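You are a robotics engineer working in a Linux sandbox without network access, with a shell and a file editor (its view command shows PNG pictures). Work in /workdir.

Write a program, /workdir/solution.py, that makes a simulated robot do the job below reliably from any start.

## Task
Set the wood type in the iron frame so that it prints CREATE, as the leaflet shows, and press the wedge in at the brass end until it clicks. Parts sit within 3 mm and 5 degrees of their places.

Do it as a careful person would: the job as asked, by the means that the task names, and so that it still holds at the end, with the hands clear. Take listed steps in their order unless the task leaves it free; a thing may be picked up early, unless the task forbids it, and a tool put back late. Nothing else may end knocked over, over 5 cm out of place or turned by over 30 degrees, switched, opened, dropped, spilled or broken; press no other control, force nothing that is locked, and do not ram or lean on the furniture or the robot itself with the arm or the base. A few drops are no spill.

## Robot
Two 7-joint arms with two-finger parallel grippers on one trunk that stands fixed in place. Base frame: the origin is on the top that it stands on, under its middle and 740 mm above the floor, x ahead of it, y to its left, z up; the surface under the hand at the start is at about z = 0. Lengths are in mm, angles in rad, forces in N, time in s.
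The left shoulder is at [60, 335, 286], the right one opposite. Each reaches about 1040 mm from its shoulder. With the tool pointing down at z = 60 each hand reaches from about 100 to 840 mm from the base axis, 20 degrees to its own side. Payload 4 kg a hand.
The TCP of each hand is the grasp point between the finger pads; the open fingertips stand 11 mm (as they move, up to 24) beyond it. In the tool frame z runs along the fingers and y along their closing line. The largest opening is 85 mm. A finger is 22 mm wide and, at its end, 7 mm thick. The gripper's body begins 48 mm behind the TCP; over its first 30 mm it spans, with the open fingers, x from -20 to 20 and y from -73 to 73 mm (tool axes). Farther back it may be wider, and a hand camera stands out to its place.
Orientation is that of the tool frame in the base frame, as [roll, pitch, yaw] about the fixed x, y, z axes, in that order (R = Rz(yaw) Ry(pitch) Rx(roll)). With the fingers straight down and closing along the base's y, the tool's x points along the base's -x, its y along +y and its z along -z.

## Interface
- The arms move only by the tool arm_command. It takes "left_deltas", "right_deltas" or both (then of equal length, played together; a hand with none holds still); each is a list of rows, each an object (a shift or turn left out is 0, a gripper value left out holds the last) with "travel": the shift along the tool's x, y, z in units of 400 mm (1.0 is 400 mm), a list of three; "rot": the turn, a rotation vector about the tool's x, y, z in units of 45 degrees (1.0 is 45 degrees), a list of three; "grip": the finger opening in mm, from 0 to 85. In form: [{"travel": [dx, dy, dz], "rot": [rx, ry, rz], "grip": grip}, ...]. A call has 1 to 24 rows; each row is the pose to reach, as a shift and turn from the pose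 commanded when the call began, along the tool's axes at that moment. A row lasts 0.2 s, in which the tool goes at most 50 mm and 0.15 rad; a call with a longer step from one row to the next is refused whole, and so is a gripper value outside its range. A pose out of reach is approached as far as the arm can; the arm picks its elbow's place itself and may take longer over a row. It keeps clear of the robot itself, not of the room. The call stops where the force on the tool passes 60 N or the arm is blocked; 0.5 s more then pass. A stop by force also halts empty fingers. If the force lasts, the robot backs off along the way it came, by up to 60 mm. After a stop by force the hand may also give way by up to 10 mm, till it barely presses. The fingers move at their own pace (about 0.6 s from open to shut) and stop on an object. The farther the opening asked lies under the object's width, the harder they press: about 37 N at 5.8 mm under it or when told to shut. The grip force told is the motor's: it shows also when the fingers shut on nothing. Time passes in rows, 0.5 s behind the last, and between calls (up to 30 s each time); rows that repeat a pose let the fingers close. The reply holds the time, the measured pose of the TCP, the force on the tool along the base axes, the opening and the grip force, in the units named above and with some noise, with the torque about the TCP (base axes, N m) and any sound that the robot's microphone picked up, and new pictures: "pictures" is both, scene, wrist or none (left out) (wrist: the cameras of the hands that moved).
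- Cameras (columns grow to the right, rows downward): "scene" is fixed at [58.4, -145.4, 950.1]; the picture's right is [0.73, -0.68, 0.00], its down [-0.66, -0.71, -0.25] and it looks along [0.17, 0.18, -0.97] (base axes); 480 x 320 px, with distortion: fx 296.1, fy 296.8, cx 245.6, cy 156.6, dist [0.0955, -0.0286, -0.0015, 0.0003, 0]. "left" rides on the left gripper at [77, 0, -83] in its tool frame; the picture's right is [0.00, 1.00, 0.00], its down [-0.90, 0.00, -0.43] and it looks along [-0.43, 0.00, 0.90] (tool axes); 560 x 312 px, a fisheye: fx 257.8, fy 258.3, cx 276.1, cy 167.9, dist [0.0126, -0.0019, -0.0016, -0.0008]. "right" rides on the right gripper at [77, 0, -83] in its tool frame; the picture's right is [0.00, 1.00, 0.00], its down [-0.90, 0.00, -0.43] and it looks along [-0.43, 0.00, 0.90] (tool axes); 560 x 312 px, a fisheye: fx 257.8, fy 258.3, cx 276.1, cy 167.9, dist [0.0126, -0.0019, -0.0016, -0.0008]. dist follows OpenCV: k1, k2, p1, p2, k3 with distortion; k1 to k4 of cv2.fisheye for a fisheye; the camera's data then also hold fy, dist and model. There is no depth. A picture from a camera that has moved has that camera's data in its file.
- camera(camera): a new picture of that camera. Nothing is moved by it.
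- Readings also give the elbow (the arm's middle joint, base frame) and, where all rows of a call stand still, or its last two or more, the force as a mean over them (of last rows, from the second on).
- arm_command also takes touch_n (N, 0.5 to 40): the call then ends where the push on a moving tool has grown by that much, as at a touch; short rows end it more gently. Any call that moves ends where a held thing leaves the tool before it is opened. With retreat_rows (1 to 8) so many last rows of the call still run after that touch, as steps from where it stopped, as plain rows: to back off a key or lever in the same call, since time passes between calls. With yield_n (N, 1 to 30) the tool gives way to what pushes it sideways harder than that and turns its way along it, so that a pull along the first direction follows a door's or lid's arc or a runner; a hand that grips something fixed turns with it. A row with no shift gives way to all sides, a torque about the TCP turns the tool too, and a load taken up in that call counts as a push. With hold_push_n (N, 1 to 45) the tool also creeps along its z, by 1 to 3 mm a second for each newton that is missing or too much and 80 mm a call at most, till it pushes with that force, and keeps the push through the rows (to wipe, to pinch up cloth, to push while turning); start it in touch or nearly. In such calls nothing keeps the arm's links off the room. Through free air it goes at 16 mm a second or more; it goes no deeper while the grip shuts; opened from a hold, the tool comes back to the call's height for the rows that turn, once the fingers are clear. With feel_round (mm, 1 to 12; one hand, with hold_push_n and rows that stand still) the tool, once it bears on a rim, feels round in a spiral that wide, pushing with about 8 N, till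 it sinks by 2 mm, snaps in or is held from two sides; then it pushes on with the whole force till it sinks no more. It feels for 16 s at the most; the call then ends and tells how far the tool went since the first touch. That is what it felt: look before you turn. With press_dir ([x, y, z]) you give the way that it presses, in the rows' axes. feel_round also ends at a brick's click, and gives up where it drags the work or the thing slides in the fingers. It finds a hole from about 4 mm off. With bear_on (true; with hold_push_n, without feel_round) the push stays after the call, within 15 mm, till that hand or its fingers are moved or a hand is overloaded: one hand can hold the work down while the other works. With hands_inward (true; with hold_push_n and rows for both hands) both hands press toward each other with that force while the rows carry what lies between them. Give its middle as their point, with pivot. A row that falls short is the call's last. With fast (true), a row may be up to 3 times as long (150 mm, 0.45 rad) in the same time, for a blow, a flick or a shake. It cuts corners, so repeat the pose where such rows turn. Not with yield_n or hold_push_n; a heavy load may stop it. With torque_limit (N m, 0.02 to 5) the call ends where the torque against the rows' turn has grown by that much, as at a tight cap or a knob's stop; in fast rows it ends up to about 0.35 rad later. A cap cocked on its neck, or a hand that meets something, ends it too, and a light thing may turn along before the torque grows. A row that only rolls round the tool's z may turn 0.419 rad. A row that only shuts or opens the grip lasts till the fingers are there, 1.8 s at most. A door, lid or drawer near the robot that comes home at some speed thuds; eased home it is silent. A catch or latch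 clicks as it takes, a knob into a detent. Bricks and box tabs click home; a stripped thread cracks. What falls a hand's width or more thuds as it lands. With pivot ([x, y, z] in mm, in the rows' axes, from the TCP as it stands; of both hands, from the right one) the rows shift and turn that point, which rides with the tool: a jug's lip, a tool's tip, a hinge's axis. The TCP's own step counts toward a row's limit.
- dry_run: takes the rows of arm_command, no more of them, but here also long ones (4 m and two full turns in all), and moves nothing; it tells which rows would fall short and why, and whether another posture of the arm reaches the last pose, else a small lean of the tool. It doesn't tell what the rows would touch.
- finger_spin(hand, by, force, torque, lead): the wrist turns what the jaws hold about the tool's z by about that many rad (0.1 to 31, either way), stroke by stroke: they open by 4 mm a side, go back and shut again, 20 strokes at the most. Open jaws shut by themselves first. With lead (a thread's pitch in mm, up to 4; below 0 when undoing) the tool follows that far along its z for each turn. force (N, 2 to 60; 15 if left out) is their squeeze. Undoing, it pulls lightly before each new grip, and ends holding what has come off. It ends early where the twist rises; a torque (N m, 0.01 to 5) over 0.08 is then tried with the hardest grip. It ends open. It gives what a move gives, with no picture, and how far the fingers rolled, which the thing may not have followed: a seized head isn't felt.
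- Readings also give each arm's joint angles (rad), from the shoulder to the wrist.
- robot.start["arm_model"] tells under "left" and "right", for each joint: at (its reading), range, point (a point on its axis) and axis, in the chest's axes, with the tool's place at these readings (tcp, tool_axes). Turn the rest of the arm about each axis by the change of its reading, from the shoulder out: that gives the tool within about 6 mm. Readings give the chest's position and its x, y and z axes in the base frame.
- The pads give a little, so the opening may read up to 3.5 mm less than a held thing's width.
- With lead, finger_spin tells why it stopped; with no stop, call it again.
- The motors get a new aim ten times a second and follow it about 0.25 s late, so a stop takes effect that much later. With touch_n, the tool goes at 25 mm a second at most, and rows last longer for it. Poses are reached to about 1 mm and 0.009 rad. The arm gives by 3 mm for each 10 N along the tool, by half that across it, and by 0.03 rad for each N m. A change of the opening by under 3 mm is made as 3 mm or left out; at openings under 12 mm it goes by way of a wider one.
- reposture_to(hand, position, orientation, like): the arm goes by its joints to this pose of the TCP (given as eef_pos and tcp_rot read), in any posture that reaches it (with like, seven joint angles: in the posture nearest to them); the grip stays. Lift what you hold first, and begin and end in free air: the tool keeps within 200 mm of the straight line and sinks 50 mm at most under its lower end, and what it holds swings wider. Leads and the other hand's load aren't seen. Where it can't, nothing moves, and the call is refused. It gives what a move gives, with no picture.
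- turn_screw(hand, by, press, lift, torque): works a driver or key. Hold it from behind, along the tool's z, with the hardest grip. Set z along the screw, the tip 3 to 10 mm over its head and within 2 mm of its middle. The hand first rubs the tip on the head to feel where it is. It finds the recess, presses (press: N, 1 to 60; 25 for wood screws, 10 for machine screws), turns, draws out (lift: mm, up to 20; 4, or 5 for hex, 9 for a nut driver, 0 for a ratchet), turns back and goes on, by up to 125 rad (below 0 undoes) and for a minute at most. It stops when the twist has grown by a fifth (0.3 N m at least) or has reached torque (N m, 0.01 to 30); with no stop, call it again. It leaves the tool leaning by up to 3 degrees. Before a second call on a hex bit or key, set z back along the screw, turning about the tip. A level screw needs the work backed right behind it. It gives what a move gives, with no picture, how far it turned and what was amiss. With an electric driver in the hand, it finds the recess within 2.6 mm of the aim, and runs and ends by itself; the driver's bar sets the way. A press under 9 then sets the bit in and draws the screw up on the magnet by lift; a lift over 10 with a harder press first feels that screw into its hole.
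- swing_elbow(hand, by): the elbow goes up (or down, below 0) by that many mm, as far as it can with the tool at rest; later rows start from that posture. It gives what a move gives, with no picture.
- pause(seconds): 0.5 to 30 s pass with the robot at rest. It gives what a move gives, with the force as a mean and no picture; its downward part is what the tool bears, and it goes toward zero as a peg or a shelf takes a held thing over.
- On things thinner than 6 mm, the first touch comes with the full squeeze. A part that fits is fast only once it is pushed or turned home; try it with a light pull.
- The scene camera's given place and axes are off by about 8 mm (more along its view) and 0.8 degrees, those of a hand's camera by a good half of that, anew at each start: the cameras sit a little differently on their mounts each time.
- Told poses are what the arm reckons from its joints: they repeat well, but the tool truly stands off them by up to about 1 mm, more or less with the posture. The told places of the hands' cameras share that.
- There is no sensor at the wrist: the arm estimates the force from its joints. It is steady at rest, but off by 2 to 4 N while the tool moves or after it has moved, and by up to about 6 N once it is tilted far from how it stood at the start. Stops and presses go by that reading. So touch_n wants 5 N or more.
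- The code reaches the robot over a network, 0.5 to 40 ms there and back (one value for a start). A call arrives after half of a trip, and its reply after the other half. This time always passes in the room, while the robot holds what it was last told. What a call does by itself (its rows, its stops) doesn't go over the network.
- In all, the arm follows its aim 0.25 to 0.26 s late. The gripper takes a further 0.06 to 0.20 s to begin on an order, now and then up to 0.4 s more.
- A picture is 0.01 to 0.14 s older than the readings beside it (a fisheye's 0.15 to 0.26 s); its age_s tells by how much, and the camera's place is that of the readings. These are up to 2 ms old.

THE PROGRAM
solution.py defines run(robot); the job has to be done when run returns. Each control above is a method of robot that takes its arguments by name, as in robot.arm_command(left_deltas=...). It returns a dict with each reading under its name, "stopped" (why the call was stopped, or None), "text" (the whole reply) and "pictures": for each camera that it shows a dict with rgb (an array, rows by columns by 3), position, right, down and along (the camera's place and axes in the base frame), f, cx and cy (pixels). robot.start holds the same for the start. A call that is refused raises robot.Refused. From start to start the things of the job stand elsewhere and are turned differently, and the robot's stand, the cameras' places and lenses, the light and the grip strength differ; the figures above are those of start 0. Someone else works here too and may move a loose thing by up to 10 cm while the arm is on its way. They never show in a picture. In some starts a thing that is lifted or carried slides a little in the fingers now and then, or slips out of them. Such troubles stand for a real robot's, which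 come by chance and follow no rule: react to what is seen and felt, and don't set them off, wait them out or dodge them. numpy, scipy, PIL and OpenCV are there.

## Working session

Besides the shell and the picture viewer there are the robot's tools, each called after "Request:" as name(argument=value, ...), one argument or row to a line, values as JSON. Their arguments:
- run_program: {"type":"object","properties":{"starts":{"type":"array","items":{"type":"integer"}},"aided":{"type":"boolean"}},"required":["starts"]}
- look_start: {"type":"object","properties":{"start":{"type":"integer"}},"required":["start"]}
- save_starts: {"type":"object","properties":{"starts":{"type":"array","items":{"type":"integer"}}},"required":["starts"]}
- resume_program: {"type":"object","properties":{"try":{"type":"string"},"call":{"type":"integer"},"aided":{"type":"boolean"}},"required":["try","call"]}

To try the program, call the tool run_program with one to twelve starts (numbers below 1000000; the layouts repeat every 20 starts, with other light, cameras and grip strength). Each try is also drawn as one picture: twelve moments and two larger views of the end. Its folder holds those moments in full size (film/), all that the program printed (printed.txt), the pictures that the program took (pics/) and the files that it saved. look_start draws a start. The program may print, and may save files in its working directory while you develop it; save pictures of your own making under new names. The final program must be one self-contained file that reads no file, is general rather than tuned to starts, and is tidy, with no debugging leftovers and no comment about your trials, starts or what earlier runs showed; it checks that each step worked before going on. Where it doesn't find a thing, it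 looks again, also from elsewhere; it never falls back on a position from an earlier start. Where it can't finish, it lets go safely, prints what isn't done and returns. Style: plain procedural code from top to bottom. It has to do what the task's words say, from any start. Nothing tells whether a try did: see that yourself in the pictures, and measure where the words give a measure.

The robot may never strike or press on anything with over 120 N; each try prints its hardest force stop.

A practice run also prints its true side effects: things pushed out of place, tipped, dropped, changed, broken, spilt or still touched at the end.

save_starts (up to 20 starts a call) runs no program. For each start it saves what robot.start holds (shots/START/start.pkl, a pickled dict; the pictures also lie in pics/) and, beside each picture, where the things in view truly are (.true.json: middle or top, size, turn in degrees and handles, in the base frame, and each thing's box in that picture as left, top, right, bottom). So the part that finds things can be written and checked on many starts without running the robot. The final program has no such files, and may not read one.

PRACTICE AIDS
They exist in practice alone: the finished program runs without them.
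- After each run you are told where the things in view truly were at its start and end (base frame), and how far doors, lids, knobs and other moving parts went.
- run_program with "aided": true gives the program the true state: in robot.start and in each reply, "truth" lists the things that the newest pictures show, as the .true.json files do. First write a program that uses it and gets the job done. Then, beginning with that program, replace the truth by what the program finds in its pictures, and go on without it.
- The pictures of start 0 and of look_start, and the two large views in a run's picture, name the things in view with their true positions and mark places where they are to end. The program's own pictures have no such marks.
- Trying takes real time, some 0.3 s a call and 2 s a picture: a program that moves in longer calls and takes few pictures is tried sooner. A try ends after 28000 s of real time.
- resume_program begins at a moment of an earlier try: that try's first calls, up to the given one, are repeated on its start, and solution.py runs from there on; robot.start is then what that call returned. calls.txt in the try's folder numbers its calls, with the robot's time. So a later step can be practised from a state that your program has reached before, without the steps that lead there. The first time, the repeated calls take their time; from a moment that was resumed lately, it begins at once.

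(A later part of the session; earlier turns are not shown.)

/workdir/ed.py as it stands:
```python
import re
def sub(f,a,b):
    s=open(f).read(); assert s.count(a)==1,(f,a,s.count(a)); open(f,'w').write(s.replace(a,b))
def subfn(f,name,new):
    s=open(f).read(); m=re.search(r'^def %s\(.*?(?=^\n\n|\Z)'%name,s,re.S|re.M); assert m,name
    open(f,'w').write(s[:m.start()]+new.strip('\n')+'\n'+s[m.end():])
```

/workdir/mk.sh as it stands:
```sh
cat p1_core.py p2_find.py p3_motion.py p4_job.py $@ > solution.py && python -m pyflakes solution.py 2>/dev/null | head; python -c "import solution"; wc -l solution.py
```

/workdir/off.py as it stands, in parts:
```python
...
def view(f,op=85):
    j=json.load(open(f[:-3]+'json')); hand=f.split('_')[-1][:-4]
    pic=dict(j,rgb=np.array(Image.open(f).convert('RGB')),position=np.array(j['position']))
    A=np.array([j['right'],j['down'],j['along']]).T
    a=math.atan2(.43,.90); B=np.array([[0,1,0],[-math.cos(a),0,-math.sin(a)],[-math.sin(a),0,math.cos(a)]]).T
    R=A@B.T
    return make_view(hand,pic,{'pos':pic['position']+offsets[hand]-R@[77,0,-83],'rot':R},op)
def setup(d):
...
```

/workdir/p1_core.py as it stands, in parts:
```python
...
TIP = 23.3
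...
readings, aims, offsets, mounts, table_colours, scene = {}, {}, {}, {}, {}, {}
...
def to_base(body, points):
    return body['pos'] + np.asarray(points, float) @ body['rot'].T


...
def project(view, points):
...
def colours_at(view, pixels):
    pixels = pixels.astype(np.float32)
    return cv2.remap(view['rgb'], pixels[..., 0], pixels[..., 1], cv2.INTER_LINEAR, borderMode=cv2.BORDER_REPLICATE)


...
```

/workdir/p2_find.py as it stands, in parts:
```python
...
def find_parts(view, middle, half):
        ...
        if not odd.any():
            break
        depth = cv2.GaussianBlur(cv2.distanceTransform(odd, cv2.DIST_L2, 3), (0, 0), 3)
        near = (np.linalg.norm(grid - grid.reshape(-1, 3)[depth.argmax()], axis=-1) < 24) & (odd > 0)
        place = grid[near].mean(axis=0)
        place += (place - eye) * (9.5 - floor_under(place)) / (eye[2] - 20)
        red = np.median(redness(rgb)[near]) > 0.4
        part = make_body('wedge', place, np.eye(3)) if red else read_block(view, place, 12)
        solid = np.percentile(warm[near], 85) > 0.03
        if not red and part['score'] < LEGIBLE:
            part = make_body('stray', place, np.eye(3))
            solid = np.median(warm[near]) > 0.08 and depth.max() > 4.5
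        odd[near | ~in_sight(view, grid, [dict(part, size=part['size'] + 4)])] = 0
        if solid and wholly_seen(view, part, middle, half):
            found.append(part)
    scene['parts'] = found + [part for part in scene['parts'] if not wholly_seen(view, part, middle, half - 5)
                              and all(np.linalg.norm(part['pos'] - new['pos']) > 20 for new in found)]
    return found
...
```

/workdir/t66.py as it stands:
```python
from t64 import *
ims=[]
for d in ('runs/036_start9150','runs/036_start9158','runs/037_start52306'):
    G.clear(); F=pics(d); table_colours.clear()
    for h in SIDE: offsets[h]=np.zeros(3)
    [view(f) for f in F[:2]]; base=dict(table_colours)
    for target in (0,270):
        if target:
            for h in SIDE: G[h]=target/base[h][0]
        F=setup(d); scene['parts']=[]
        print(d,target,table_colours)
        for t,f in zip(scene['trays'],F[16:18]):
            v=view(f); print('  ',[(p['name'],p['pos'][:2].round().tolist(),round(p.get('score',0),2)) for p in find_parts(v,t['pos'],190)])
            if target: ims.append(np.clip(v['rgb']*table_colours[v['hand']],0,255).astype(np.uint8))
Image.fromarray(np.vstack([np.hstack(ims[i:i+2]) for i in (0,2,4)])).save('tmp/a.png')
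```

View /workdir/tmp/a.png

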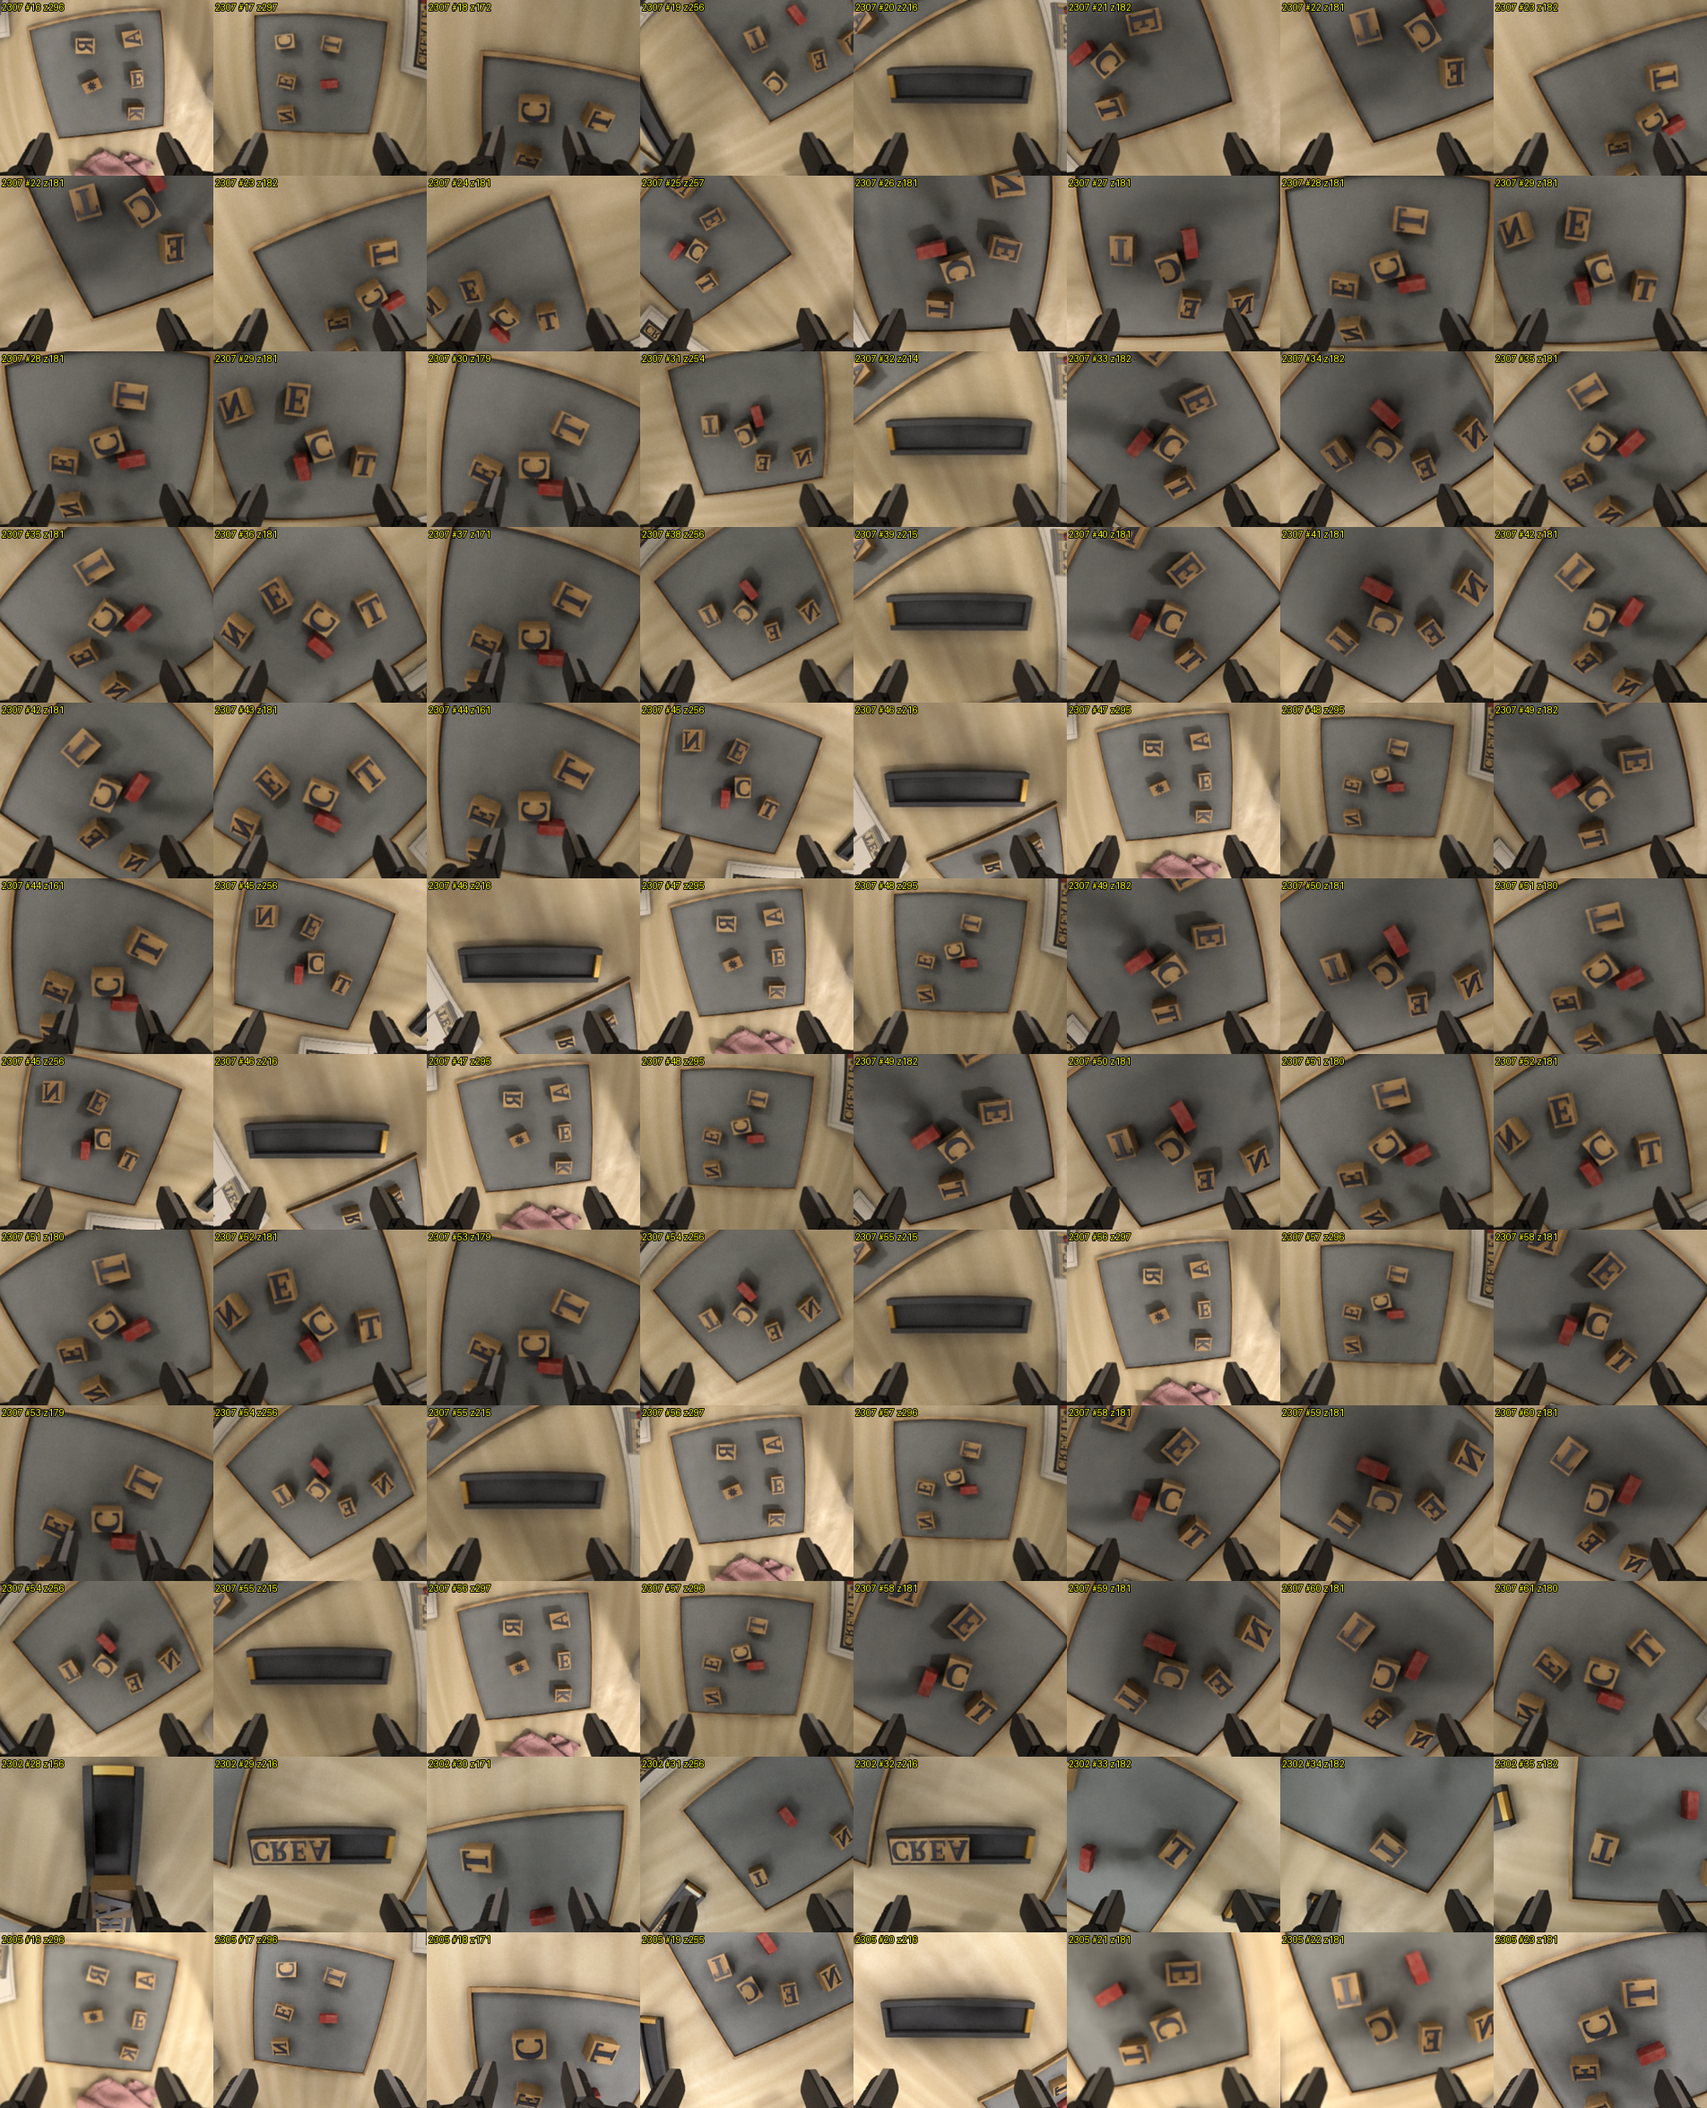

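View /workdir/start0/pics/000_scene.png

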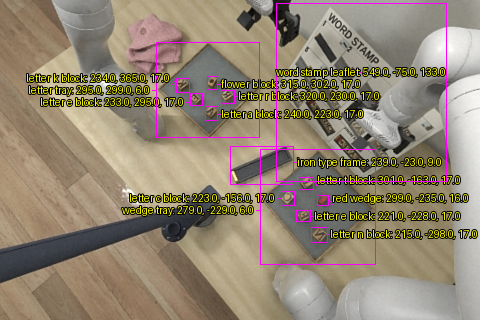

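```bash
cd /workdir && ls runs/037_start52307/pics | grep png | sed -n '32,70p' | tr '\n' ' '; echo; sed -n '185,200p' runs/037_start52307/calls.txt | cut -c1-260; grep -n -i "stop" runs/037_start52307/calls.txt | cut -c1-220 | head; cat shim.py
```

```text
225_right.png 232_right.png 238_right.png 248_right.png 254_right.png 265_left.png 271_left.png 281_right.png 287_right.png 292_right.png 302_right.png 308_right.png 318_left.png 325_left.png 334_right.png 341_right.png 345_right.png 361_left.png 367_left.png 376_left.png 384_right.png 393_left.png 399_left.png 408_right.png 414_right.png 419_right.png 429_right.png 434_right.png 443_left.png 451_right.png 460_left.png 467_left.png 473_left.png 482_right.png 487_right.png 495_right.png 508_right.png 512_right.png 521_right.png 
185 249.2 s pause
186 249.2 s camera
187 250.5 s arm_command
188 251.2 s arm_command
189 253.7 s arm_command
190 262.4 s reposture_to
191 262.4 s dry_run
192 264.4 s arm_command
193 265.7 s arm_command
194 266.7 s pause
195 266.7 s camera
196 266.8 s dry_run
197 269.6 s arm_command
198 270.7 s swing_elbow
199 271.4 s arm_command
200 272.4 s pause


import pickle, sys, inspect, time
PAD=10; STOPS=[]; WIDE={'left':0,'right':0}; LOG=[]; TRUTH=[None]
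NAMES={'iron type frame':'frame','flower block':'flower','red wedge':'wedge',**{f'letter {c.lower()} block':c for c in 'CREATNK'}}
class Spy:
    def __init__(s,r): s.r=r; s.truth=None; s.n=0; s.t=0
    def __getattr__(s,n):
        f=getattr(s.r,n)
        if n in('start','Refused'): return f
        def g(**k):
            try: out=f(**k); s.n+=1
            except s.r.Refused as e: print('    REFUSED',n,e); raise
            if out.get('truth') and n=='camera': s.truth=TRUTH[0]=out['truth']
            if n=='camera':
                h=k['camera']; t=tool_now(h)
                LOG.append(dict(tag='/'.join(x.function for x in inspect.stack(0)[2:6] if x.function!='w'),h=h,pic=out['pictures'][h],pose=(t['pos'],t['rot']),truth=out.get('truth'),grip=opening(h),J=readings[h+'_joint angles'],elbow=readings[h+'_elbow'],mount=mounts[h].copy(),offset=offsets[h].copy(),call=s.n,scene={k:scene.get(k) for k in('frame','leaflet')}|{k:[{a:b for a,b in p.items() if a!='view'} for p in scene.get(k,[])] for k in ('line','parts','trays')}))
            for a in SIDE:
                if out.get(a+'_elbow'):
                    e=out[a+'_elbow'][1]*SIDE[a]; WIDE[a]=max(WIDE[a],e)
                    if e>500 and (a+'_deltas' in k): print('    WIDE #%d'%s.n,[x.function for x in inspect.stack(0)[1:4] if x.function not in('w','move','_move')][0],a,out[a+'_elbow'],out[a+'_eef_pos'],np.array(out[a+'_joint angles']))
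            if n=='swing_elbow': print('    swing',k['hand'][0],readings[k['hand']+'_elbow'],'->',out.get(k['hand']+'_elbow'),np.subtract(out.get(k['hand']+'_eef_pos'),readings[k['hand']+'_eef_pos']))
            if n=='reposture_to': print('    REPOSTURE' if out.get('stopped') or wrist_flipped(k['hand']) else '    swing reposture',k['hand'],out.get('stopped'),np.array(readings[k['hand']+'_joint angles']),np.array(out[k['hand']+'_joint angles']),round(out['time']-s.t,1))
            s.t=out.get('time',s.t)
            if out.get('stopped'): STOPS.append(s.n)
            if n=='dry_run':
                d=out.get('left hand would fall short') or out.get('right hand would fall short')
                if d: print('    dry:',list(k)[0][0],d[:110])
            elif out.get('stopped') or out.get('heard') or 'hold_push_n' in k:
                h=[a for a in SIDE if a+'_deltas' in k or k.get('hand')==a]
                print('    >#%d'%s.n,[x.function for x in inspect.stack(0)[1:4] if x.function not in('w','move','_move')][0],h[0][0] if h else '',str(out.get('stopped')).split(': ',1)[-1][:50],out.get('heard') or '',*[out.get(a+'_eef_pos') for a in h],*[out.get(a+'_wrist_force') for a in h],k.get('hold_push_n',''))
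                if 'blocked' in str(out.get('stopped')): print('      BLOCKED',out['stopped'],[(out.get(a+'_elbow'),out.get(a+'_joint angles')) for a in h])
            return out
        return g
def brief(x):
    if isinstance(x,dict) and 'size' in x:
        t='%s(%.1f %.1f %.1f %.0f°%s%s%s)'%(x['name'],*x['pos'],math.degrees(yaw_of(x)),' up%s'%x['rot'][2].round(2).tolist() if x['rot'][2,2]<.999 else '',' m%.2f'%x['match'] if 'match' in x else '',' s%.2f'%x['score'] if 'score' in x else '')
        return t+(' face%s'%x['rot'][:,2] if abs(x['rot'][2,2])<.9 else '')
    if isinstance(x,tuple) and len(x)==3: return '%s %s -> %s gap %d'%(x[0],x[1][1],x[1][-1],x[2][1])
    if isinstance(x,list): return ' '.join(map(brief,x))
    return str(x)
def spy_on(name):
    f=globals()[name]
    def w(*a,**k):
        if name=='advance': print('STEP #%d'%a[0].n,LINE[len(scene['line'])],'pic',len(LOG),'setbacks',scene['setbacks'])
        r=f(*a,**k)
        if name=='fit_body':
            if inspect.stack(0)[1].function in('seat','pick','check_line'): print('     fit',inspect.stack(0)[1].function,r['name'],to_own(a[0],r['pos'])[:2],'%.1f° m%.2f'%(math.degrees(wrap(yaw_of(r)-yaw_of(a[0]))),r['match']))
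        elif name=='read_line': print('  line',' '.join('%s%+.0f'%(p['name'][0],to_own(scene['frame'],p['pos'])[0]-slot_of(i)) for i,p in enumerate(r)))
        elif name!='find_parts' or r: print('  '+name,brief(r))
        if name=='examine' and TRUTH[0]:
            t=min(TRUTH[0],key=lambda t:np.linalg.norm(t.get('centre',[0,0])[:2]-a[1][:2])+1e3*(t['name'] not in NAMES or 'frame' in t['name'])); print('     truth',t['name'],t.get('centre'),t.get('yaw'),'tilt',t.get('tilt'))
        return r
    globals()[name]=w
_move=move
def move(robot,hand,goal,*a,**k):
    n=len(STOPS); r=_move(robot,hand,goal,*a,**k)
    if not r and n==len(STOPS): print('    SHORT #%d'%robot.n,inspect.stack(0)[1].function,hand,np.array(goal),stance_now(hand),np.array(readings[hand+'_joint angles']),readings[hand+'_elbow'])
    return r
_park=park
def park(robot,hand):
    was=hand in parked; r=_park(robot,hand)
    if not was: print('    swing park',hand,r,np.array(readings[hand+'_joint angles']))
    return r
for _n in 'advance calibrate locate_frame examine plan_setting plan_moving pick seat press_wedge find_parts read_line fit_body search'.split(): spy_on(_n)
_run=run
def run(robot):
    np.set_printoptions(precision=1,suppress=True,linewidth=200)
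    try: _run(Spy(robot))
    except Exception:
        import traceback; print(traceback.format_exc()); raise
    finally:
        pickle.dump(LOG,open('log.pkl','wb')); print('pictures',len(LOG),'cpu',round(time.process_time()),'widest elbow',WIDE); print('.'*int(PAD))
```

```bash
cd /workdir && python - <<'EOF'
from ed import *
sub('p2_find.py',"""        solid = np.percentile(warm[near], 85) > 0.03
""","""        solid = np.percentile(warm[near], 85) > 0.03 or part.get('score', 0) > 0.85
""")
EOF
sh mk.sh && python t66.py | grep -A2 270 | cut -c1-260; sh mk.sh shim.py; cat rep.sh
```

```text
1329 solution.py
runs/036_start9150 270 {'left': array([255.91, 229.35, 175.15], dtype=float32), 'right': array([255.89, 234.3 , 175.47], dtype=float32)}
   [('K', [282.0, 383.0], 0.93), ('A', [276.0, 241.0], 0.92), ('R', [356.0, 243.0], 0.91), ('E', [275.0, 313.0], 0.91), ('flower', [357.0, 314.0], 0.94), ('flower', [247.0, 456.0], 0.76)]
   [('N', [276.0, -262.0], 0.89), ('E', [275.0, -192.0], 0.89), ('T', [348.0, -118.0], 0.85), ('wedge', [354.0, -191.0], 0)]
--
runs/036_start9158 270 {'left': array([255.84, 229.32, 179.72], dtype=float32), 'right': array([255.84, 239.68, 188.46], dtype=float32)}
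   [('K', [269.0, 372.0], 0.9), ('A', [261.0, 230.0], 0.9), ('R', [342.0, 229.0], 0.92), ('E', [261.0, 302.0], 0.86), ('flower', [343.0, 302.0], 0.91)]
   [('N', [292.0, -284.0], 0.88), ('E', [296.0, -213.0], 0.89), ('T', [375.0, -146.0], 0.94), ('wedge', [375.0, -220.0], 0)]
--
runs/037_start52306 270 {'left': array([255.96, 242.64, 198.96], dtype=float32), 'right': array([255.94, 234.56, 185.54], dtype=float32)}
   [('K', [272.0, 408.0], 0.87), ('A', [281.0, 266.0], 0.9), ('R', [360.0, 275.0], 0.93), ('flower', [355.0, 346.0], 0.91), ('E', [272.0, 338.0], 0.87)]
   [('N', [273.0, -316.0], 0.89), ('E', [273.0, -245.0], 0.92), ('T', [346.0, -174.0], 0.91), ('wedge', [351.0, -247.0], 0)]
1402 solution.py
# short report of runs: sh rep.sh 015
for d in runs/$1_start*; do echo "== $d"; grep -v swing $d/printed.txt | grep -v "fit \|^  line\|advance\|dry:\|seat True\|^  pick \[\|plan_setting [lr]\|find_parts\|setbacks 0\|locate_frame True\|^\.\.\.\|press_wedge True" | cut -c1-${2:-150} | head -${3:-45}; done
```

Request:
run_program(
  starts=[52307,52304],
  aided=true,
)

```text
start 52307: the program ran to its end; ended at 420 s after 351 calls; force stops 0; side effects: none; picture: runs/046_start52307/film.png
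truly, at the start (base frame, mm): iron type frame middle [372.0, 109.0, 9.0], turned -20.0 degrees; letter c block middle [295.0, -143.0, 17.0], turned -87.0 degrees; letter r block middle [362.0, 258.0, 17.0], turned -92.0 degrees; letter e block middle [271.0, 317.0, 17.0], turned 8.0 degrees; letter a block middle [282.0, 246.0, 17.0], turned -78.0 degrees; letter t block middle [373.0, -148.0, 17.0], turned 79.0 degrees; letter e block middle [294.0, -215.0, 17.0], turned -105.0 degrees; flower block middle [352.0, 330.0, 17.0], turned -67.0 degrees; red wedge middle [372.0, -220.0, 16.0], turned -85.0 degrees; word stamp leaflet middle [612.0, 18.0, 133.0], turned -89.0 degrees; wedge tray middle [352.0, -215.0, 6.0], turned -93.0 degrees; letter tray middle [332.0, 325.0, 6.0], turned -82.0 degrees; letter n block middle [289.0, -284.0, 17.0], turned -84.0 degrees; letter k block middle [268.0, 387.0, 17.0], turned -89.0 degrees
truly, at the end (base frame, mm): iron type frame middle [373.0, 109.0, 9.0], turned -20.0 degrees; letter c block middle [446.0, 82.0, 20.0], turned -20.0 degrees; letter r block middle [422.0, 90.0, 20.0], turned -20.0 degrees; letter e block middle [331.0, 124.0, 20.0], turned -20.0 degrees; letter a block middle [377.0, 107.0, 20.0], turned -20.0 degrees; letter t block middle [353.0, 116.0, 20.0], turned -20.0 degrees; letter e block middle [400.0, 98.0, 20.0], turned -20.0 degrees; flower block middle [311.0, 131.0, 20.0], turned -20.0 degrees; red wedge middle [295.0, 138.0, 19.0], turned 160.0 degrees; letter k block middle [268.0, 387.0, 17.0], turned -89.0 degrees; letter tray middle [332.0, 325.0, 6.0], turned -82.0 degrees
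0.86
  line C+0 R+0 E-1 A-0 T-1
  advance True
STEP #231 E pic 33 setbacks 0
  plan_setting right [267.9 316.1  14.   -3.    0. ] -> [328.6 123.9  16.   -3.5  -0. ] gap 48
     fit pick E [-0.1  0.1] 0.5° m0.85
  pick [267.8 316.2  14.   -3.    0. ]
     fit seat E [ 0.3 -1.1] 0.0° m0.72
     fit seat frame [-0.  -0.2] -0.1° m0.96
  seat True
     fit check_line frame [-0.   0.2] 0.1° m0.84
  line C+0 R+0 E-1 A-1 T-1 E-2
  advance True
STEP #255 flower pic 36 setbacks 0
    swing reposture right None [ 0.7  0.4 -0.1  1.2  0.   1.5  0.2] [-0.3  0.2  0.1  1.3 -0.   1.6  1.6] 4.5
    swing park right True [-0.3  0.2  0.1  1.3 -0.   1.6  1.6]
  plan_setting left [350.8 332.1  14.    2.    0. ] -> [307.8 131.6  16.    2.8  -0. ] gap 48
     fit pick flower [ 0.1 -0.1] 0.3° m0.91
  pick [350.6 333.   14.    2.    0. ]
     fit seat flower [-1.  -0.1] 0.0° m0.83
     fit seat frame [ 0.  -0.1] -0.0° m0.95
  seat True
     fit check_line frame [ 0.3 -0.2] 0.1° m0.91
  line C+0 R+0 E-1 A-0 T-1 E-1 f-1
  advance True
STEP #284 wedge pic 39 setbacks 0
    swing reposture left None [ 1.1  0.4  0.4  1.3 -0.2  1.5 -1.1] [-0.3  0.2  0.1  1.3 -0.   1.6  1.6] 8.3
    swing park left True [-0.3  0.2  0.1  1.3 -0.   1.6  1.6]
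  examine wedge(370.5 -220.8 16.1 95° m0.77)
     truth red wedge [372.0, -220.0, 16.0] -85.0 tilt 0
  plan_setting right [ 371.1 -227.3   14.    -1.5    0. ] -> [289.1 138.1  16.   -3.5  -0. ] gap 47
     fit pick wedge [ 0.8 -0.3] 0.2° m0.91
  pick [ 371.4 -226.5   14.    -1.5    0. ]
     fit seat wedge [ 0.2 -1. ] 0.0° m0.55
     fit seat frame [-0.5  0.4] -0.1° m0.97
  seat True
    swing r [117.8, -47.1, 591.1] -> [141.1, -58.9, 598.0] [0.1 0.1 0.1]
     fit check_line frame [ 0.5 -0.3] -0.0° m0.84
  line C+0 R+0 E-1 A-1 T-1 E-1 f-1 w-0
  advance True
    swing r [269.0, -117.3, 582.9] -> [197.9, -84.8, 598.9] [0.  0.4 0.2]
    >#340 press_wedge r None snap [289.9, 138.5, 52.6] [-2.9, -8.0, 25.3] 25
    SHORT #341 rise right [289.7 139.1  70.   -0.4  -0. ] [289.9 138.6  57.4  -0.4   0. ] [ 1.1  0.7 -0.1  1.5  0.1  0.9  1.6] [205.0, -84.0, 594.7]
  press_wedge True
     fit check_line frame [-0.6  0.2] 0.0° m0.83
  line C+0 R+0 E+0 A+0 T-0 E-1 f-1 w-0
    swing reposture right None [ 1.1  0.4  0.4  1.3 -0.2  1.5  0.4] [-0.3  0.2  0.   1.3 -0.   1.6  1.6] 4.2
    swing park right True [-0.3  0.2  0.   1.3 -0.   1.6  1.6]
CREATE is set and the wedge has clicked.
pictures 47 cpu 13 widest elbow {'left': 382.3, 'right': 361.0}
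..........

start 52304: the program ran to its end; ended at 453 s after 362 calls; force stops 0; side effects: none; picture: runs/046_start52304/film.png
truly, at the start (base frame, mm): iron type frame middle [278.0, 43.0, 9.0], turned -142.0 degrees; letter c block middle [272.0, -120.0, 17.0], turned -88.0 degrees; letter r block middle [364.0, 211.0, 17.0], turned -95.0 degrees; letter e block middle [276.0, 274.0, 17.0], turned 5.0 degrees; letter a block middle [284.0, 203.0, 17.0], turned -81.0 degrees; letter t block middle [350.0, -128.0, 17.0], turned 78.0 degrees; letter e block middle [268.0, -192.0, 17.0], turned -106.0 degrees; flower block middle [358.0, 283.0, 17.0], turned -70.0 degrees; red wedge middle [346.0, -200.0, 16.0], turned -86.0 degrees; letter tray middle [338.0, 279.0, 6.0], turned -85.0 degrees; word stamp leaflet middle [605.0, -33.0, 133.0], turned -92.0 degrees; wedge tray middle [326.0, -194.0, 6.0], turned -94.0 degrees; letter k block middle [276.0, 345.0, 17.0], turned -92.0 degrees; letter n block middle [261.0, -261.0, 17.0], turned -85.0 degrees
truly, at the end (base frame, mm): iron type frame middle [278.0, 43.0, 9.0], turned -142.0 degrees; letter c block middle [217.0, -5.0, 20.0], turned -142.0 degrees; letter r block middle [236.0, 10.0, 20.0], turned -142.0 degrees; letter e block middle [314.0, 70.0, 20.0], turned -143.0 degrees; letter a block middle [275.0, 40.0, 20.0], turned -143.0 degrees; letter t block middle [295.0, 56.0, 20.0], turned -143.0 degrees; letter e block middle [255.0, 25.0, 20.0], turned -142.0 degrees; flower block middle [331.0, 83.0, 20.0], turned 38.0 degrees; red wedge middle [344.0, 93.0, 19.0], turned 38.0 degrees
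105.0, 602.1] [-0.3  0.2  0.4]
     fit seat E [0.4 0.5] 0.0° m0.79
     fit seat frame [ 0.  -0.1] -0.1° m0.96
  seat True
     fit check_line frame [0.1 0. ] 0.1° m0.85
  line C+0 R+0 E+0 A+0 T-1 E-3
  advance True
STEP #261 flower pic 36 setbacks 0
  plan_setting right [359.6 278.5  14.   -1.2   0. ] -> [332.6  83.6  16.    0.7  -0. ] gap 48
     fit pick flower [-0.3  0.5] -0.3° m0.91
  pick [358.9 279.   14.   -1.2   0. ]
     fit seat flower [0.9 0.8] 0.0° m0.85
     fit seat frame [0.  0.1] 0.0° m0.96
  seat True
     fit check_line frame [-0.  -0.2] 0.0° m0.83
  line C-0 R+0 E-0 A+1 T-1 E-1 f-2
  advance True
STEP #286 wedge pic 39 setbacks 0
    swing reposture right None [ 0.9  0.4  0.2  1.3 -0.1  1.5  1.3] [-0.3  0.2  0.   1.3 -0.   1.6  1.6] 3.8
    swing park right True [-0.3  0.2  0.   1.3 -0.   1.6  1.6]
    swing l [299.9, 84.9, 530.1] -> [252.1, 61.0, 547.1] [ 0.  -0.1 -0.1]
    swing l [132.0, 2.7, 539.9] -> [180.0, 31.0, 556.0] [ 0.9 -0.2  0.2]
    swing reposture left None [ 1.   0.4  0.4  1.3 -0.1  1.5 -1.1] [-0.3  0.2  0.1  1.3 -0.   1.6  1.6] 9.2
    swing park left True [-0.3  0.2  0.1  1.3 -0.   1.6  1.6]
  examine wedge(345.7 -200.1 16.0 93° m0.79)
     truth red wedge [346.0, -200.0, 16.0] -86.0 tilt 0
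  plan_setting right [ 346.  -206.6   14.    -1.5    0. ] -> [348.4  96.1  16.    0.7  -0. ] gap 47
     fit pick wedge [ 0.6 -0.2] 1.3° m0.93
  pick [ 346.3 -206.    14.    -1.5    0. ]
    swing r [306.0, -213.8, 606.9] -> [260.0, -180.0, 623.9] [ 0.  -0.5 -0.4]
     fit seat wedge [1.7 0.4] 0.0° m0.63
     fit seat frame [-0.   0.2] -0.0° m0.95
  seat True
    swing r [285.9, -148.3, 590.9] -> [268.0, -138.0, 597.1] [0.1 0.  0.2]
     fit check_line frame [ 0.2 -0.1] -0.0° m0.91
  line C+0 R+0 E-0 A+0 T+0 E-1 f-1 w+0
  advance True
    >#350 press_wedge r None snap [347.7, 96.1, 52.6] [-4.6, -5.4, 25.8] 25
    SHORT #351 rise right [348.1  96.6  70.   -2.5  -0. ] [347.8  95.1  55.9  -2.5  -0. ] [ 1.2  0.8  0.4  1.6 -0.4  0.9  0. ] [159.0, -57.1, 590.2]
  press_wedge True
    swing r [155.9, -62.9, 597.1] -> [176.1, -78.0, 602.1] [ 0.2 -0.1 -0.3]
     fit check_line frame [-0.5  0.1] -0.0° m0.86
  line C+0 R-0 E-0 A+0 T+0 E-1 f-1 w+0
    swing reposture right None [ 0.7  0.4 -0.1  1.2  0.   1.5  1.2] [-0.3  0.2  0.1  1.3 -0.   1.6  1.6] 3.4
    swing park right True [-0.3  0.2  0.1  1.3 -0.   1.6  1.6]
CREATE is set and the wedge has clicked.
pictures 47 cpu 17 widest elbow {'left': 419.2, 'right': 367.1}
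..........
```

Request:
resume_program(
  try="037_start52307",
  call=190,
  aided=true,
)

```text
start 52307: the program ran to its end; ended at 919 s after 515 calls; force stops 0; side effects: none; picture: runs/047_start52307/film.png
truly, at the start (base frame, mm): iron type frame middle [372.0, 109.0, 9.0], turned -20.0 degrees; letter c block middle [295.0, -143.0, 17.0], turned -87.0 degrees; letter r block middle [362.0, 258.0, 17.0], turned -92.0 degrees; letter e block middle [271.0, 317.0, 17.0], turned 8.0 degrees; letter a block middle [282.0, 246.0, 17.0], turned -78.0 degrees; letter t block middle [373.0, -148.0, 17.0], turned 79.0 degrees; letter e block middle [294.0, -215.0, 17.0], turned -105.0 degrees; flower block middle [352.0, 330.0, 17.0], turned -67.0 degrees; red wedge middle [372.0, -220.0, 16.0], turned -85.0 degrees; word stamp leaflet middle [612.0, 18.0, 133.0], turned -89.0 degrees; wedge tray middle [352.0, -215.0, 6.0], turned -93.0 degrees; letter tray middle [332.0, 325.0, 6.0], turned -82.0 degrees; letter n block middle [289.0, -284.0, 17.0], turned -84.0 degrees; letter k block middle [268.0, 387.0, 17.0], turned -89.0 degrees
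truly, at the end (base frame, mm): iron type frame middle [373.0, 108.0, 9.0], turned -20.0 degrees; letter c block middle [446.0, 82.0, 20.0], turned -20.0 degrees; letter r block middle [423.0, 90.0, 20.0], turned -20.0 degrees; letter e block middle [331.0, 124.0, 20.0], turned -20.0 degrees; letter a block middle [377.0, 107.0, 20.0], turned -20.0 degrees; letter t block middle [353.0, 116.0, 20.0], turned -20.0 degrees; letter e block middle [400.0, 98.0, 20.0], turned -20.0 degrees; flower block middle [311.0, 131.0, 20.0], turned -20.0 degrees; red wedge middle [295.0, 137.0, 19.0], turned 160.0 degrees; letter k block middle [268.0, 387.0, 17.0], turned -89.0 degrees; pink t-shirt middle [315.0, 607.0, 22.0], its own corners (two of the hem, then the upper outer ends) [[338.0, 557.0, 3.0], [309.0, 611.0, 2.0], [377.0, 640.0, 1.0], [200.0, 563.0, 2.0]], the middle of its top edge [280.0, 652.0, 2.0], 22% lying open; letter tray middle [332.0, 325.0, 6.0], turned -82.0 degrees
 0
  plan_setting right [267.9 316.2  14.   -3.    0. ] -> [328.6 124.   16.   -3.5  -0. ] gap 48
     fit pick E [ 0.1 -0. ] 0.4° m0.84
  pick [268.  316.3  14.   -3.    0. ]
     fit seat E [ 0.3 -1. ] 0.0° m0.70
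     fit seat frame [-0.   0.3] -0.0° m0.96
  seat True
     fit check_line frame [-0.1 -0.6] -0.0° m0.80
  line C-0 R+0 E-1 A-0 T-1 E-2
  advance True
STEP #418 flower pic 59 setbacks 0
    swing reposture right None [ 0.7  0.4 -0.2  1.2  0.1  1.5  0.2] [-0.3  0.2  0.   1.3 -0.   1.6  1.6] 4.6
    swing park right True [-0.3  0.2  0.   1.3 -0.   1.6  1.6]
  plan_setting left [350.4 332.4  14.    2.    0. ] -> [307.7 131.4  16.    2.8  -0. ] gap 48
     fit pick flower [-0.5  0.4] 0.7° m0.94
  pick [350.7 333.1  14.    2.    0. ]
     fit seat flower [-0.2 -0.1] 0.0° m0.82
     fit seat frame [0.  0.4] 0.0° m0.95
  seat True
     fit check_line frame [ 0.3 -0.2] 0.1° m0.88
  line C+0 R+0 E-1 A-1 T-1 E-1 f-2
  advance True
STEP #447 wedge pic 62 setbacks 0
    swing reposture left None [ 0.9  0.4  0.1  1.2 -0.1  1.5 -0.1] [-0.3  0.2  0.   1.3 -0.   1.6  1.6] 5.6
    swing park left True [-0.3  0.2  0.   1.3 -0.   1.6  1.6]
    swing r [244.0, -356.1, 663.0] -> [232.9, -327.1, 669.1] [0.2 0.1 0.2]
  examine wedge(370.8 -220.5 15.8 95° m0.78)
     truth red wedge [372.0, -220.0, 16.0] -85.0 tilt 0
  plan_setting right [ 371.3 -227.    14.    -1.5    0. ] -> [289.1 138.2  16.   -3.5  -0. ] gap 47
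     fit pick wedge [ 0.6 -0.2] 0.5° m0.88
  pick [ 371.6 -226.4   14.    -1.5    0. ]
     fit seat wedge [ 0.3 -0.8] 0.0° m0.69
     fit seat frame [-0.2  0.3] -0.2° m0.98
  seat True
    swing r [114.9, -45.1, 591.1] -> [128.9, -53.0, 594.7] [0.  0.1 0.3]
     fit check_line frame [ 0.5 -0.5] 0.2° m0.83
  line C-0 R+0 E-1 A-1 T-1 E-1 f-1 w-0
  advance True
    swing r [252.9, -112.1, 589.0] -> [227.0, -100.1, 596.0] [0.2 0.1 0.4]
    >#504 press_wedge r None snap [289.7, 137.9, 52.6] [-2.9, -7.5, 25.6] 25
    SHORT #505 rise right [289.8 138.6  70.   -0.4  -0. ] [289.5 138.2  56.2  -0.4   0. ] [ 0.9  0.8 -0.3  1.5  0.2  0.9  1.5] [234.0, -97.0, 589.9]
  press_wedge True
     fit check_line frame [-0.1  0.1] -0.1° m0.85
  line C-0 R+0 E-1 A-1 T-1 E-1 f-1 w-0
    swing reposture right None [ 0.9  0.4  0.2  1.3 -0.1  1.5  0.3] [-0.3  0.2  0.   1.3 -0.   1.6  1.6] 4.3
    swing park right True [-0.3  0.2  0.   1.3 -0.   1.6  1.6]
CREATE is set and the wedge has clicked.
pictures 70 cpu 41 widest elbow {'left': 357.1, 'right': 364.1}
..........
```

```bash
cd /workdir && grep -v swing runs/047_start52307/printed.txt | head -62 | cut -c1-230
```

```text
  locate_frame True
  calibrate frame(371.8 108.2 9.0 -20° m0.93 s0.81)
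  calibrate frame(371.8 107.5 9.0 -20° m0.92 s0.81)
     fit check_line frame [ 0.1 -0. ] -0.1° m0.87
  line 
  find_parts K(267.5 386.8 16.5 -90° s0.90) A(283.0 245.1 16.5 -80° s0.91) R(361.9 257.7 16.5 -90° s0.93) flower(352.1 329.2 16.5 115° s0.93) E(270.4 316.5 16.5 10° s0.88)
  find_parts N(288.1 -284.3 16.5 -85° s0.86) C(345.1 -197.3 16.5 -80° s0.90) E(292.9 -214.8 16.5 -105° s0.88) T(372.8 -148.0 16.5 80° s0.91) wedge(373.4 -222.2 16.5 0°)
STEP #102 C pic 18 setbacks 0
  plan_setting right [ 344.8 -195.8   14.    -1.4    0. ] -> [444.6  81.4  16.   -0.4  -0. ] gap 48
     fit pick C [0.  0.2] 1.3° m0.74
    SHORT #108 pick right [ 345.  -195.8   14.    -1.4    0. ] [ 346.2 -195.3   17.9   -1.4    0. ] [ 0.3  0.6 -0.2  2.3  0.3  0.4  1. ] [273.9, -280.1, 645.0]
  pick None
  find_parts N(288.0 -284.7 16.5 -85° s0.89) T(372.8 -148.8 16.5 80° s0.92) C(345.7 -197.2 16.5 -80° s0.91) E(293.7 -214.9 16.5 -105° s0.90) wedge(373.2 -220.8 16.5 0°)
     fit check_line frame [ 0.2 -0.3] 0.1° m0.83
  line 
  advance False
STEP #122 C pic 21 setbacks 1
  examine C(344.9 -197.2 17.0 -78° m0.75 s0.95)
     truth letter c block [346.0, -197.0, 17.0] -78.0 tilt 0
  plan_setting right [ 344.6 -195.7   14.    -1.4    0. ] -> [444.7  81.1  16.   -0.4  -0. ] gap 48
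     fit pick C [ 0.2 -0.4] 0.1° m0.74
    SHORT #158 pick right [ 345.2 -195.8   14.    -1.4    0. ] [ 345.9 -195.3   18.    -1.4    0. ] [ 0.3  0.5 -0.1  2.3  0.2  0.3  1.2] [266.9, -266.2, 647.0]
  pick None
  find_parts N(288.0 -284.8 16.5 -85° s0.89) T(372.3 -148.0 16.5 80° s0.92) C(345.5 -197.3 16.5 -80° s0.92) E(292.7 -214.7 16.5 -105° s0.89) wedge(372.9 -221.2 16.5 0°)
     fit check_line frame [-0.4  0.3] -0.1° m0.85
  line 
  advance False
STEP #176 C pic 28 setbacks 2
  examine C(344.9 -197.4 17.1 -79° m0.76 s0.93)
     truth letter c block [346.0, -197.0, 17.0] -78.0 tilt 0
  plan_setting right [ 344.6 -196.3   14.    -1.4   -0.1] -> [444.7  81.3  16.   -0.4  -0.1] gap 48
     fit pick C [-0.1 -0.3] 0.7° m0.72
    >#209 pick r the force on the tool changed by as much as was as  [344.1, -193.8, 41.0] [-0.2, 0.0, 0.9] 
  pick None
  find_parts N(287.7 -284.8 16.5 -85° s0.90) C(345.4 -197.1 16.5 -80° s0.92) T(372.6 -148.9 16.5 80° s0.91) E(292.9 -215.0 16.5 -105° s0.91) wedge(372.3 -220.8 16.5 0°)
     fit check_line frame [ 0.3 -0.2] 0.1° m0.85
  line 
  advance False
STEP #226 C pic 35 setbacks 3
  find_parts K(267.6 386.9 16.5 -90° s0.89) A(282.5 245.5 16.5 -80° s0.91) R(361.8 257.8 16.5 -95° s0.92) flower(351.9 329.2 16.5 115° s0.92) E(270.4 316.7 16.5 10° s0.89)
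  find_parts N(287.5 -284.7 16.5 -85° s0.86) C(345.3 -196.4 16.5 -75° s0.88) E(292.6 -215.1 16.5 -105° s0.88) T(372.6 -148.2 16.5 80° s0.92) wedge(373.4 -222.5 16.5 0°)
  search None
  examine C(344.9 -197.3 17.1 -78° m0.76 s0.93)
     truth letter c block [346.0, -197.0, 17.0] -78.0 tilt 0
  plan_setting right [ 344.6 -195.9   14.    -1.4    0. ] -> [444.7  81.3  16.   -0.4  -0. ] gap 48
     fit pick C [ 0.1 -0.5] -1.9° m0.78
  pick [ 345.1 -195.9   14.    -1.3    0. ]
     fit seat C [-0.9 -1. ] 0.0° m0.70
     fit seat frame [0.  0.3] -0.2° m0.96
  seat True
     fit check_line frame [-0.1 -0.5] 0.2° m0.82
  line C-1
  advance True
STEP #292 R pic 44 setbacks 0
  plan_setting right [361.9 258.3  14.   -1.7   0. ] -> [421.8  89.4  16.   -0.4  -0. ] gap 48
     fit pick R [-0.2  0.4] -0.3° m0.90
  pick [361.2 258.5  14.   -1.6   0. ]
     fit seat R [-0.8 -0.7] 0.0° m0.76
     fit seat frame [0.  0.6] -0.1° m0.97
  seat True
     fit check_line frame [ 0.  -0.4] 0.2° m0.83
  line C-0 R-1
```

```bash
cd /workdir && sh mk.sh && cat > t67.py <<'EOF'
from off import *
from PIL import ImageDraw
F=setup('runs/037_start52305')
ims=[]
for i,op in ((18,48),(17,85)):
  v=view(F[i],op)
  for x in (11,):
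    ys=np.arange(-75,75.1,.2); zs=np.arange(-25,32,.2)
    Y,Z=np.meshgrid(ys,zs); P=to_base(v['tool'],np.stack([np.full(Y.shape,x),Y,Z],-1))
    im=np.clip((colours_at(v,project(v,P))*table_colours[v['hand']]/255)**.6*255,0,255).astype(np.uint8)
    im=Image.fromarray(im); d=ImageDraw.Draw(im)
    for s in (-1,1):
        for o in (0,7,12,17,22):
            c=(s*(op/2+o)+75)*5; d.line([(c,0),(c,300)],fill=(255,0,0) if o==0 else (0,200,255))
    for z in (TIP,TIP-10,TIP-20,TIP-30): d.line([(0,(z+25)*5),(750,(z+25)*5)],fill=(0,255,0))
    ims.append(np.array(im))
Image.fromarray(np.vstack(ims)).resize((1500,1140)).save('tmp/a.png')
EOF
python t67.py
```

```text
1329 solution.py
```

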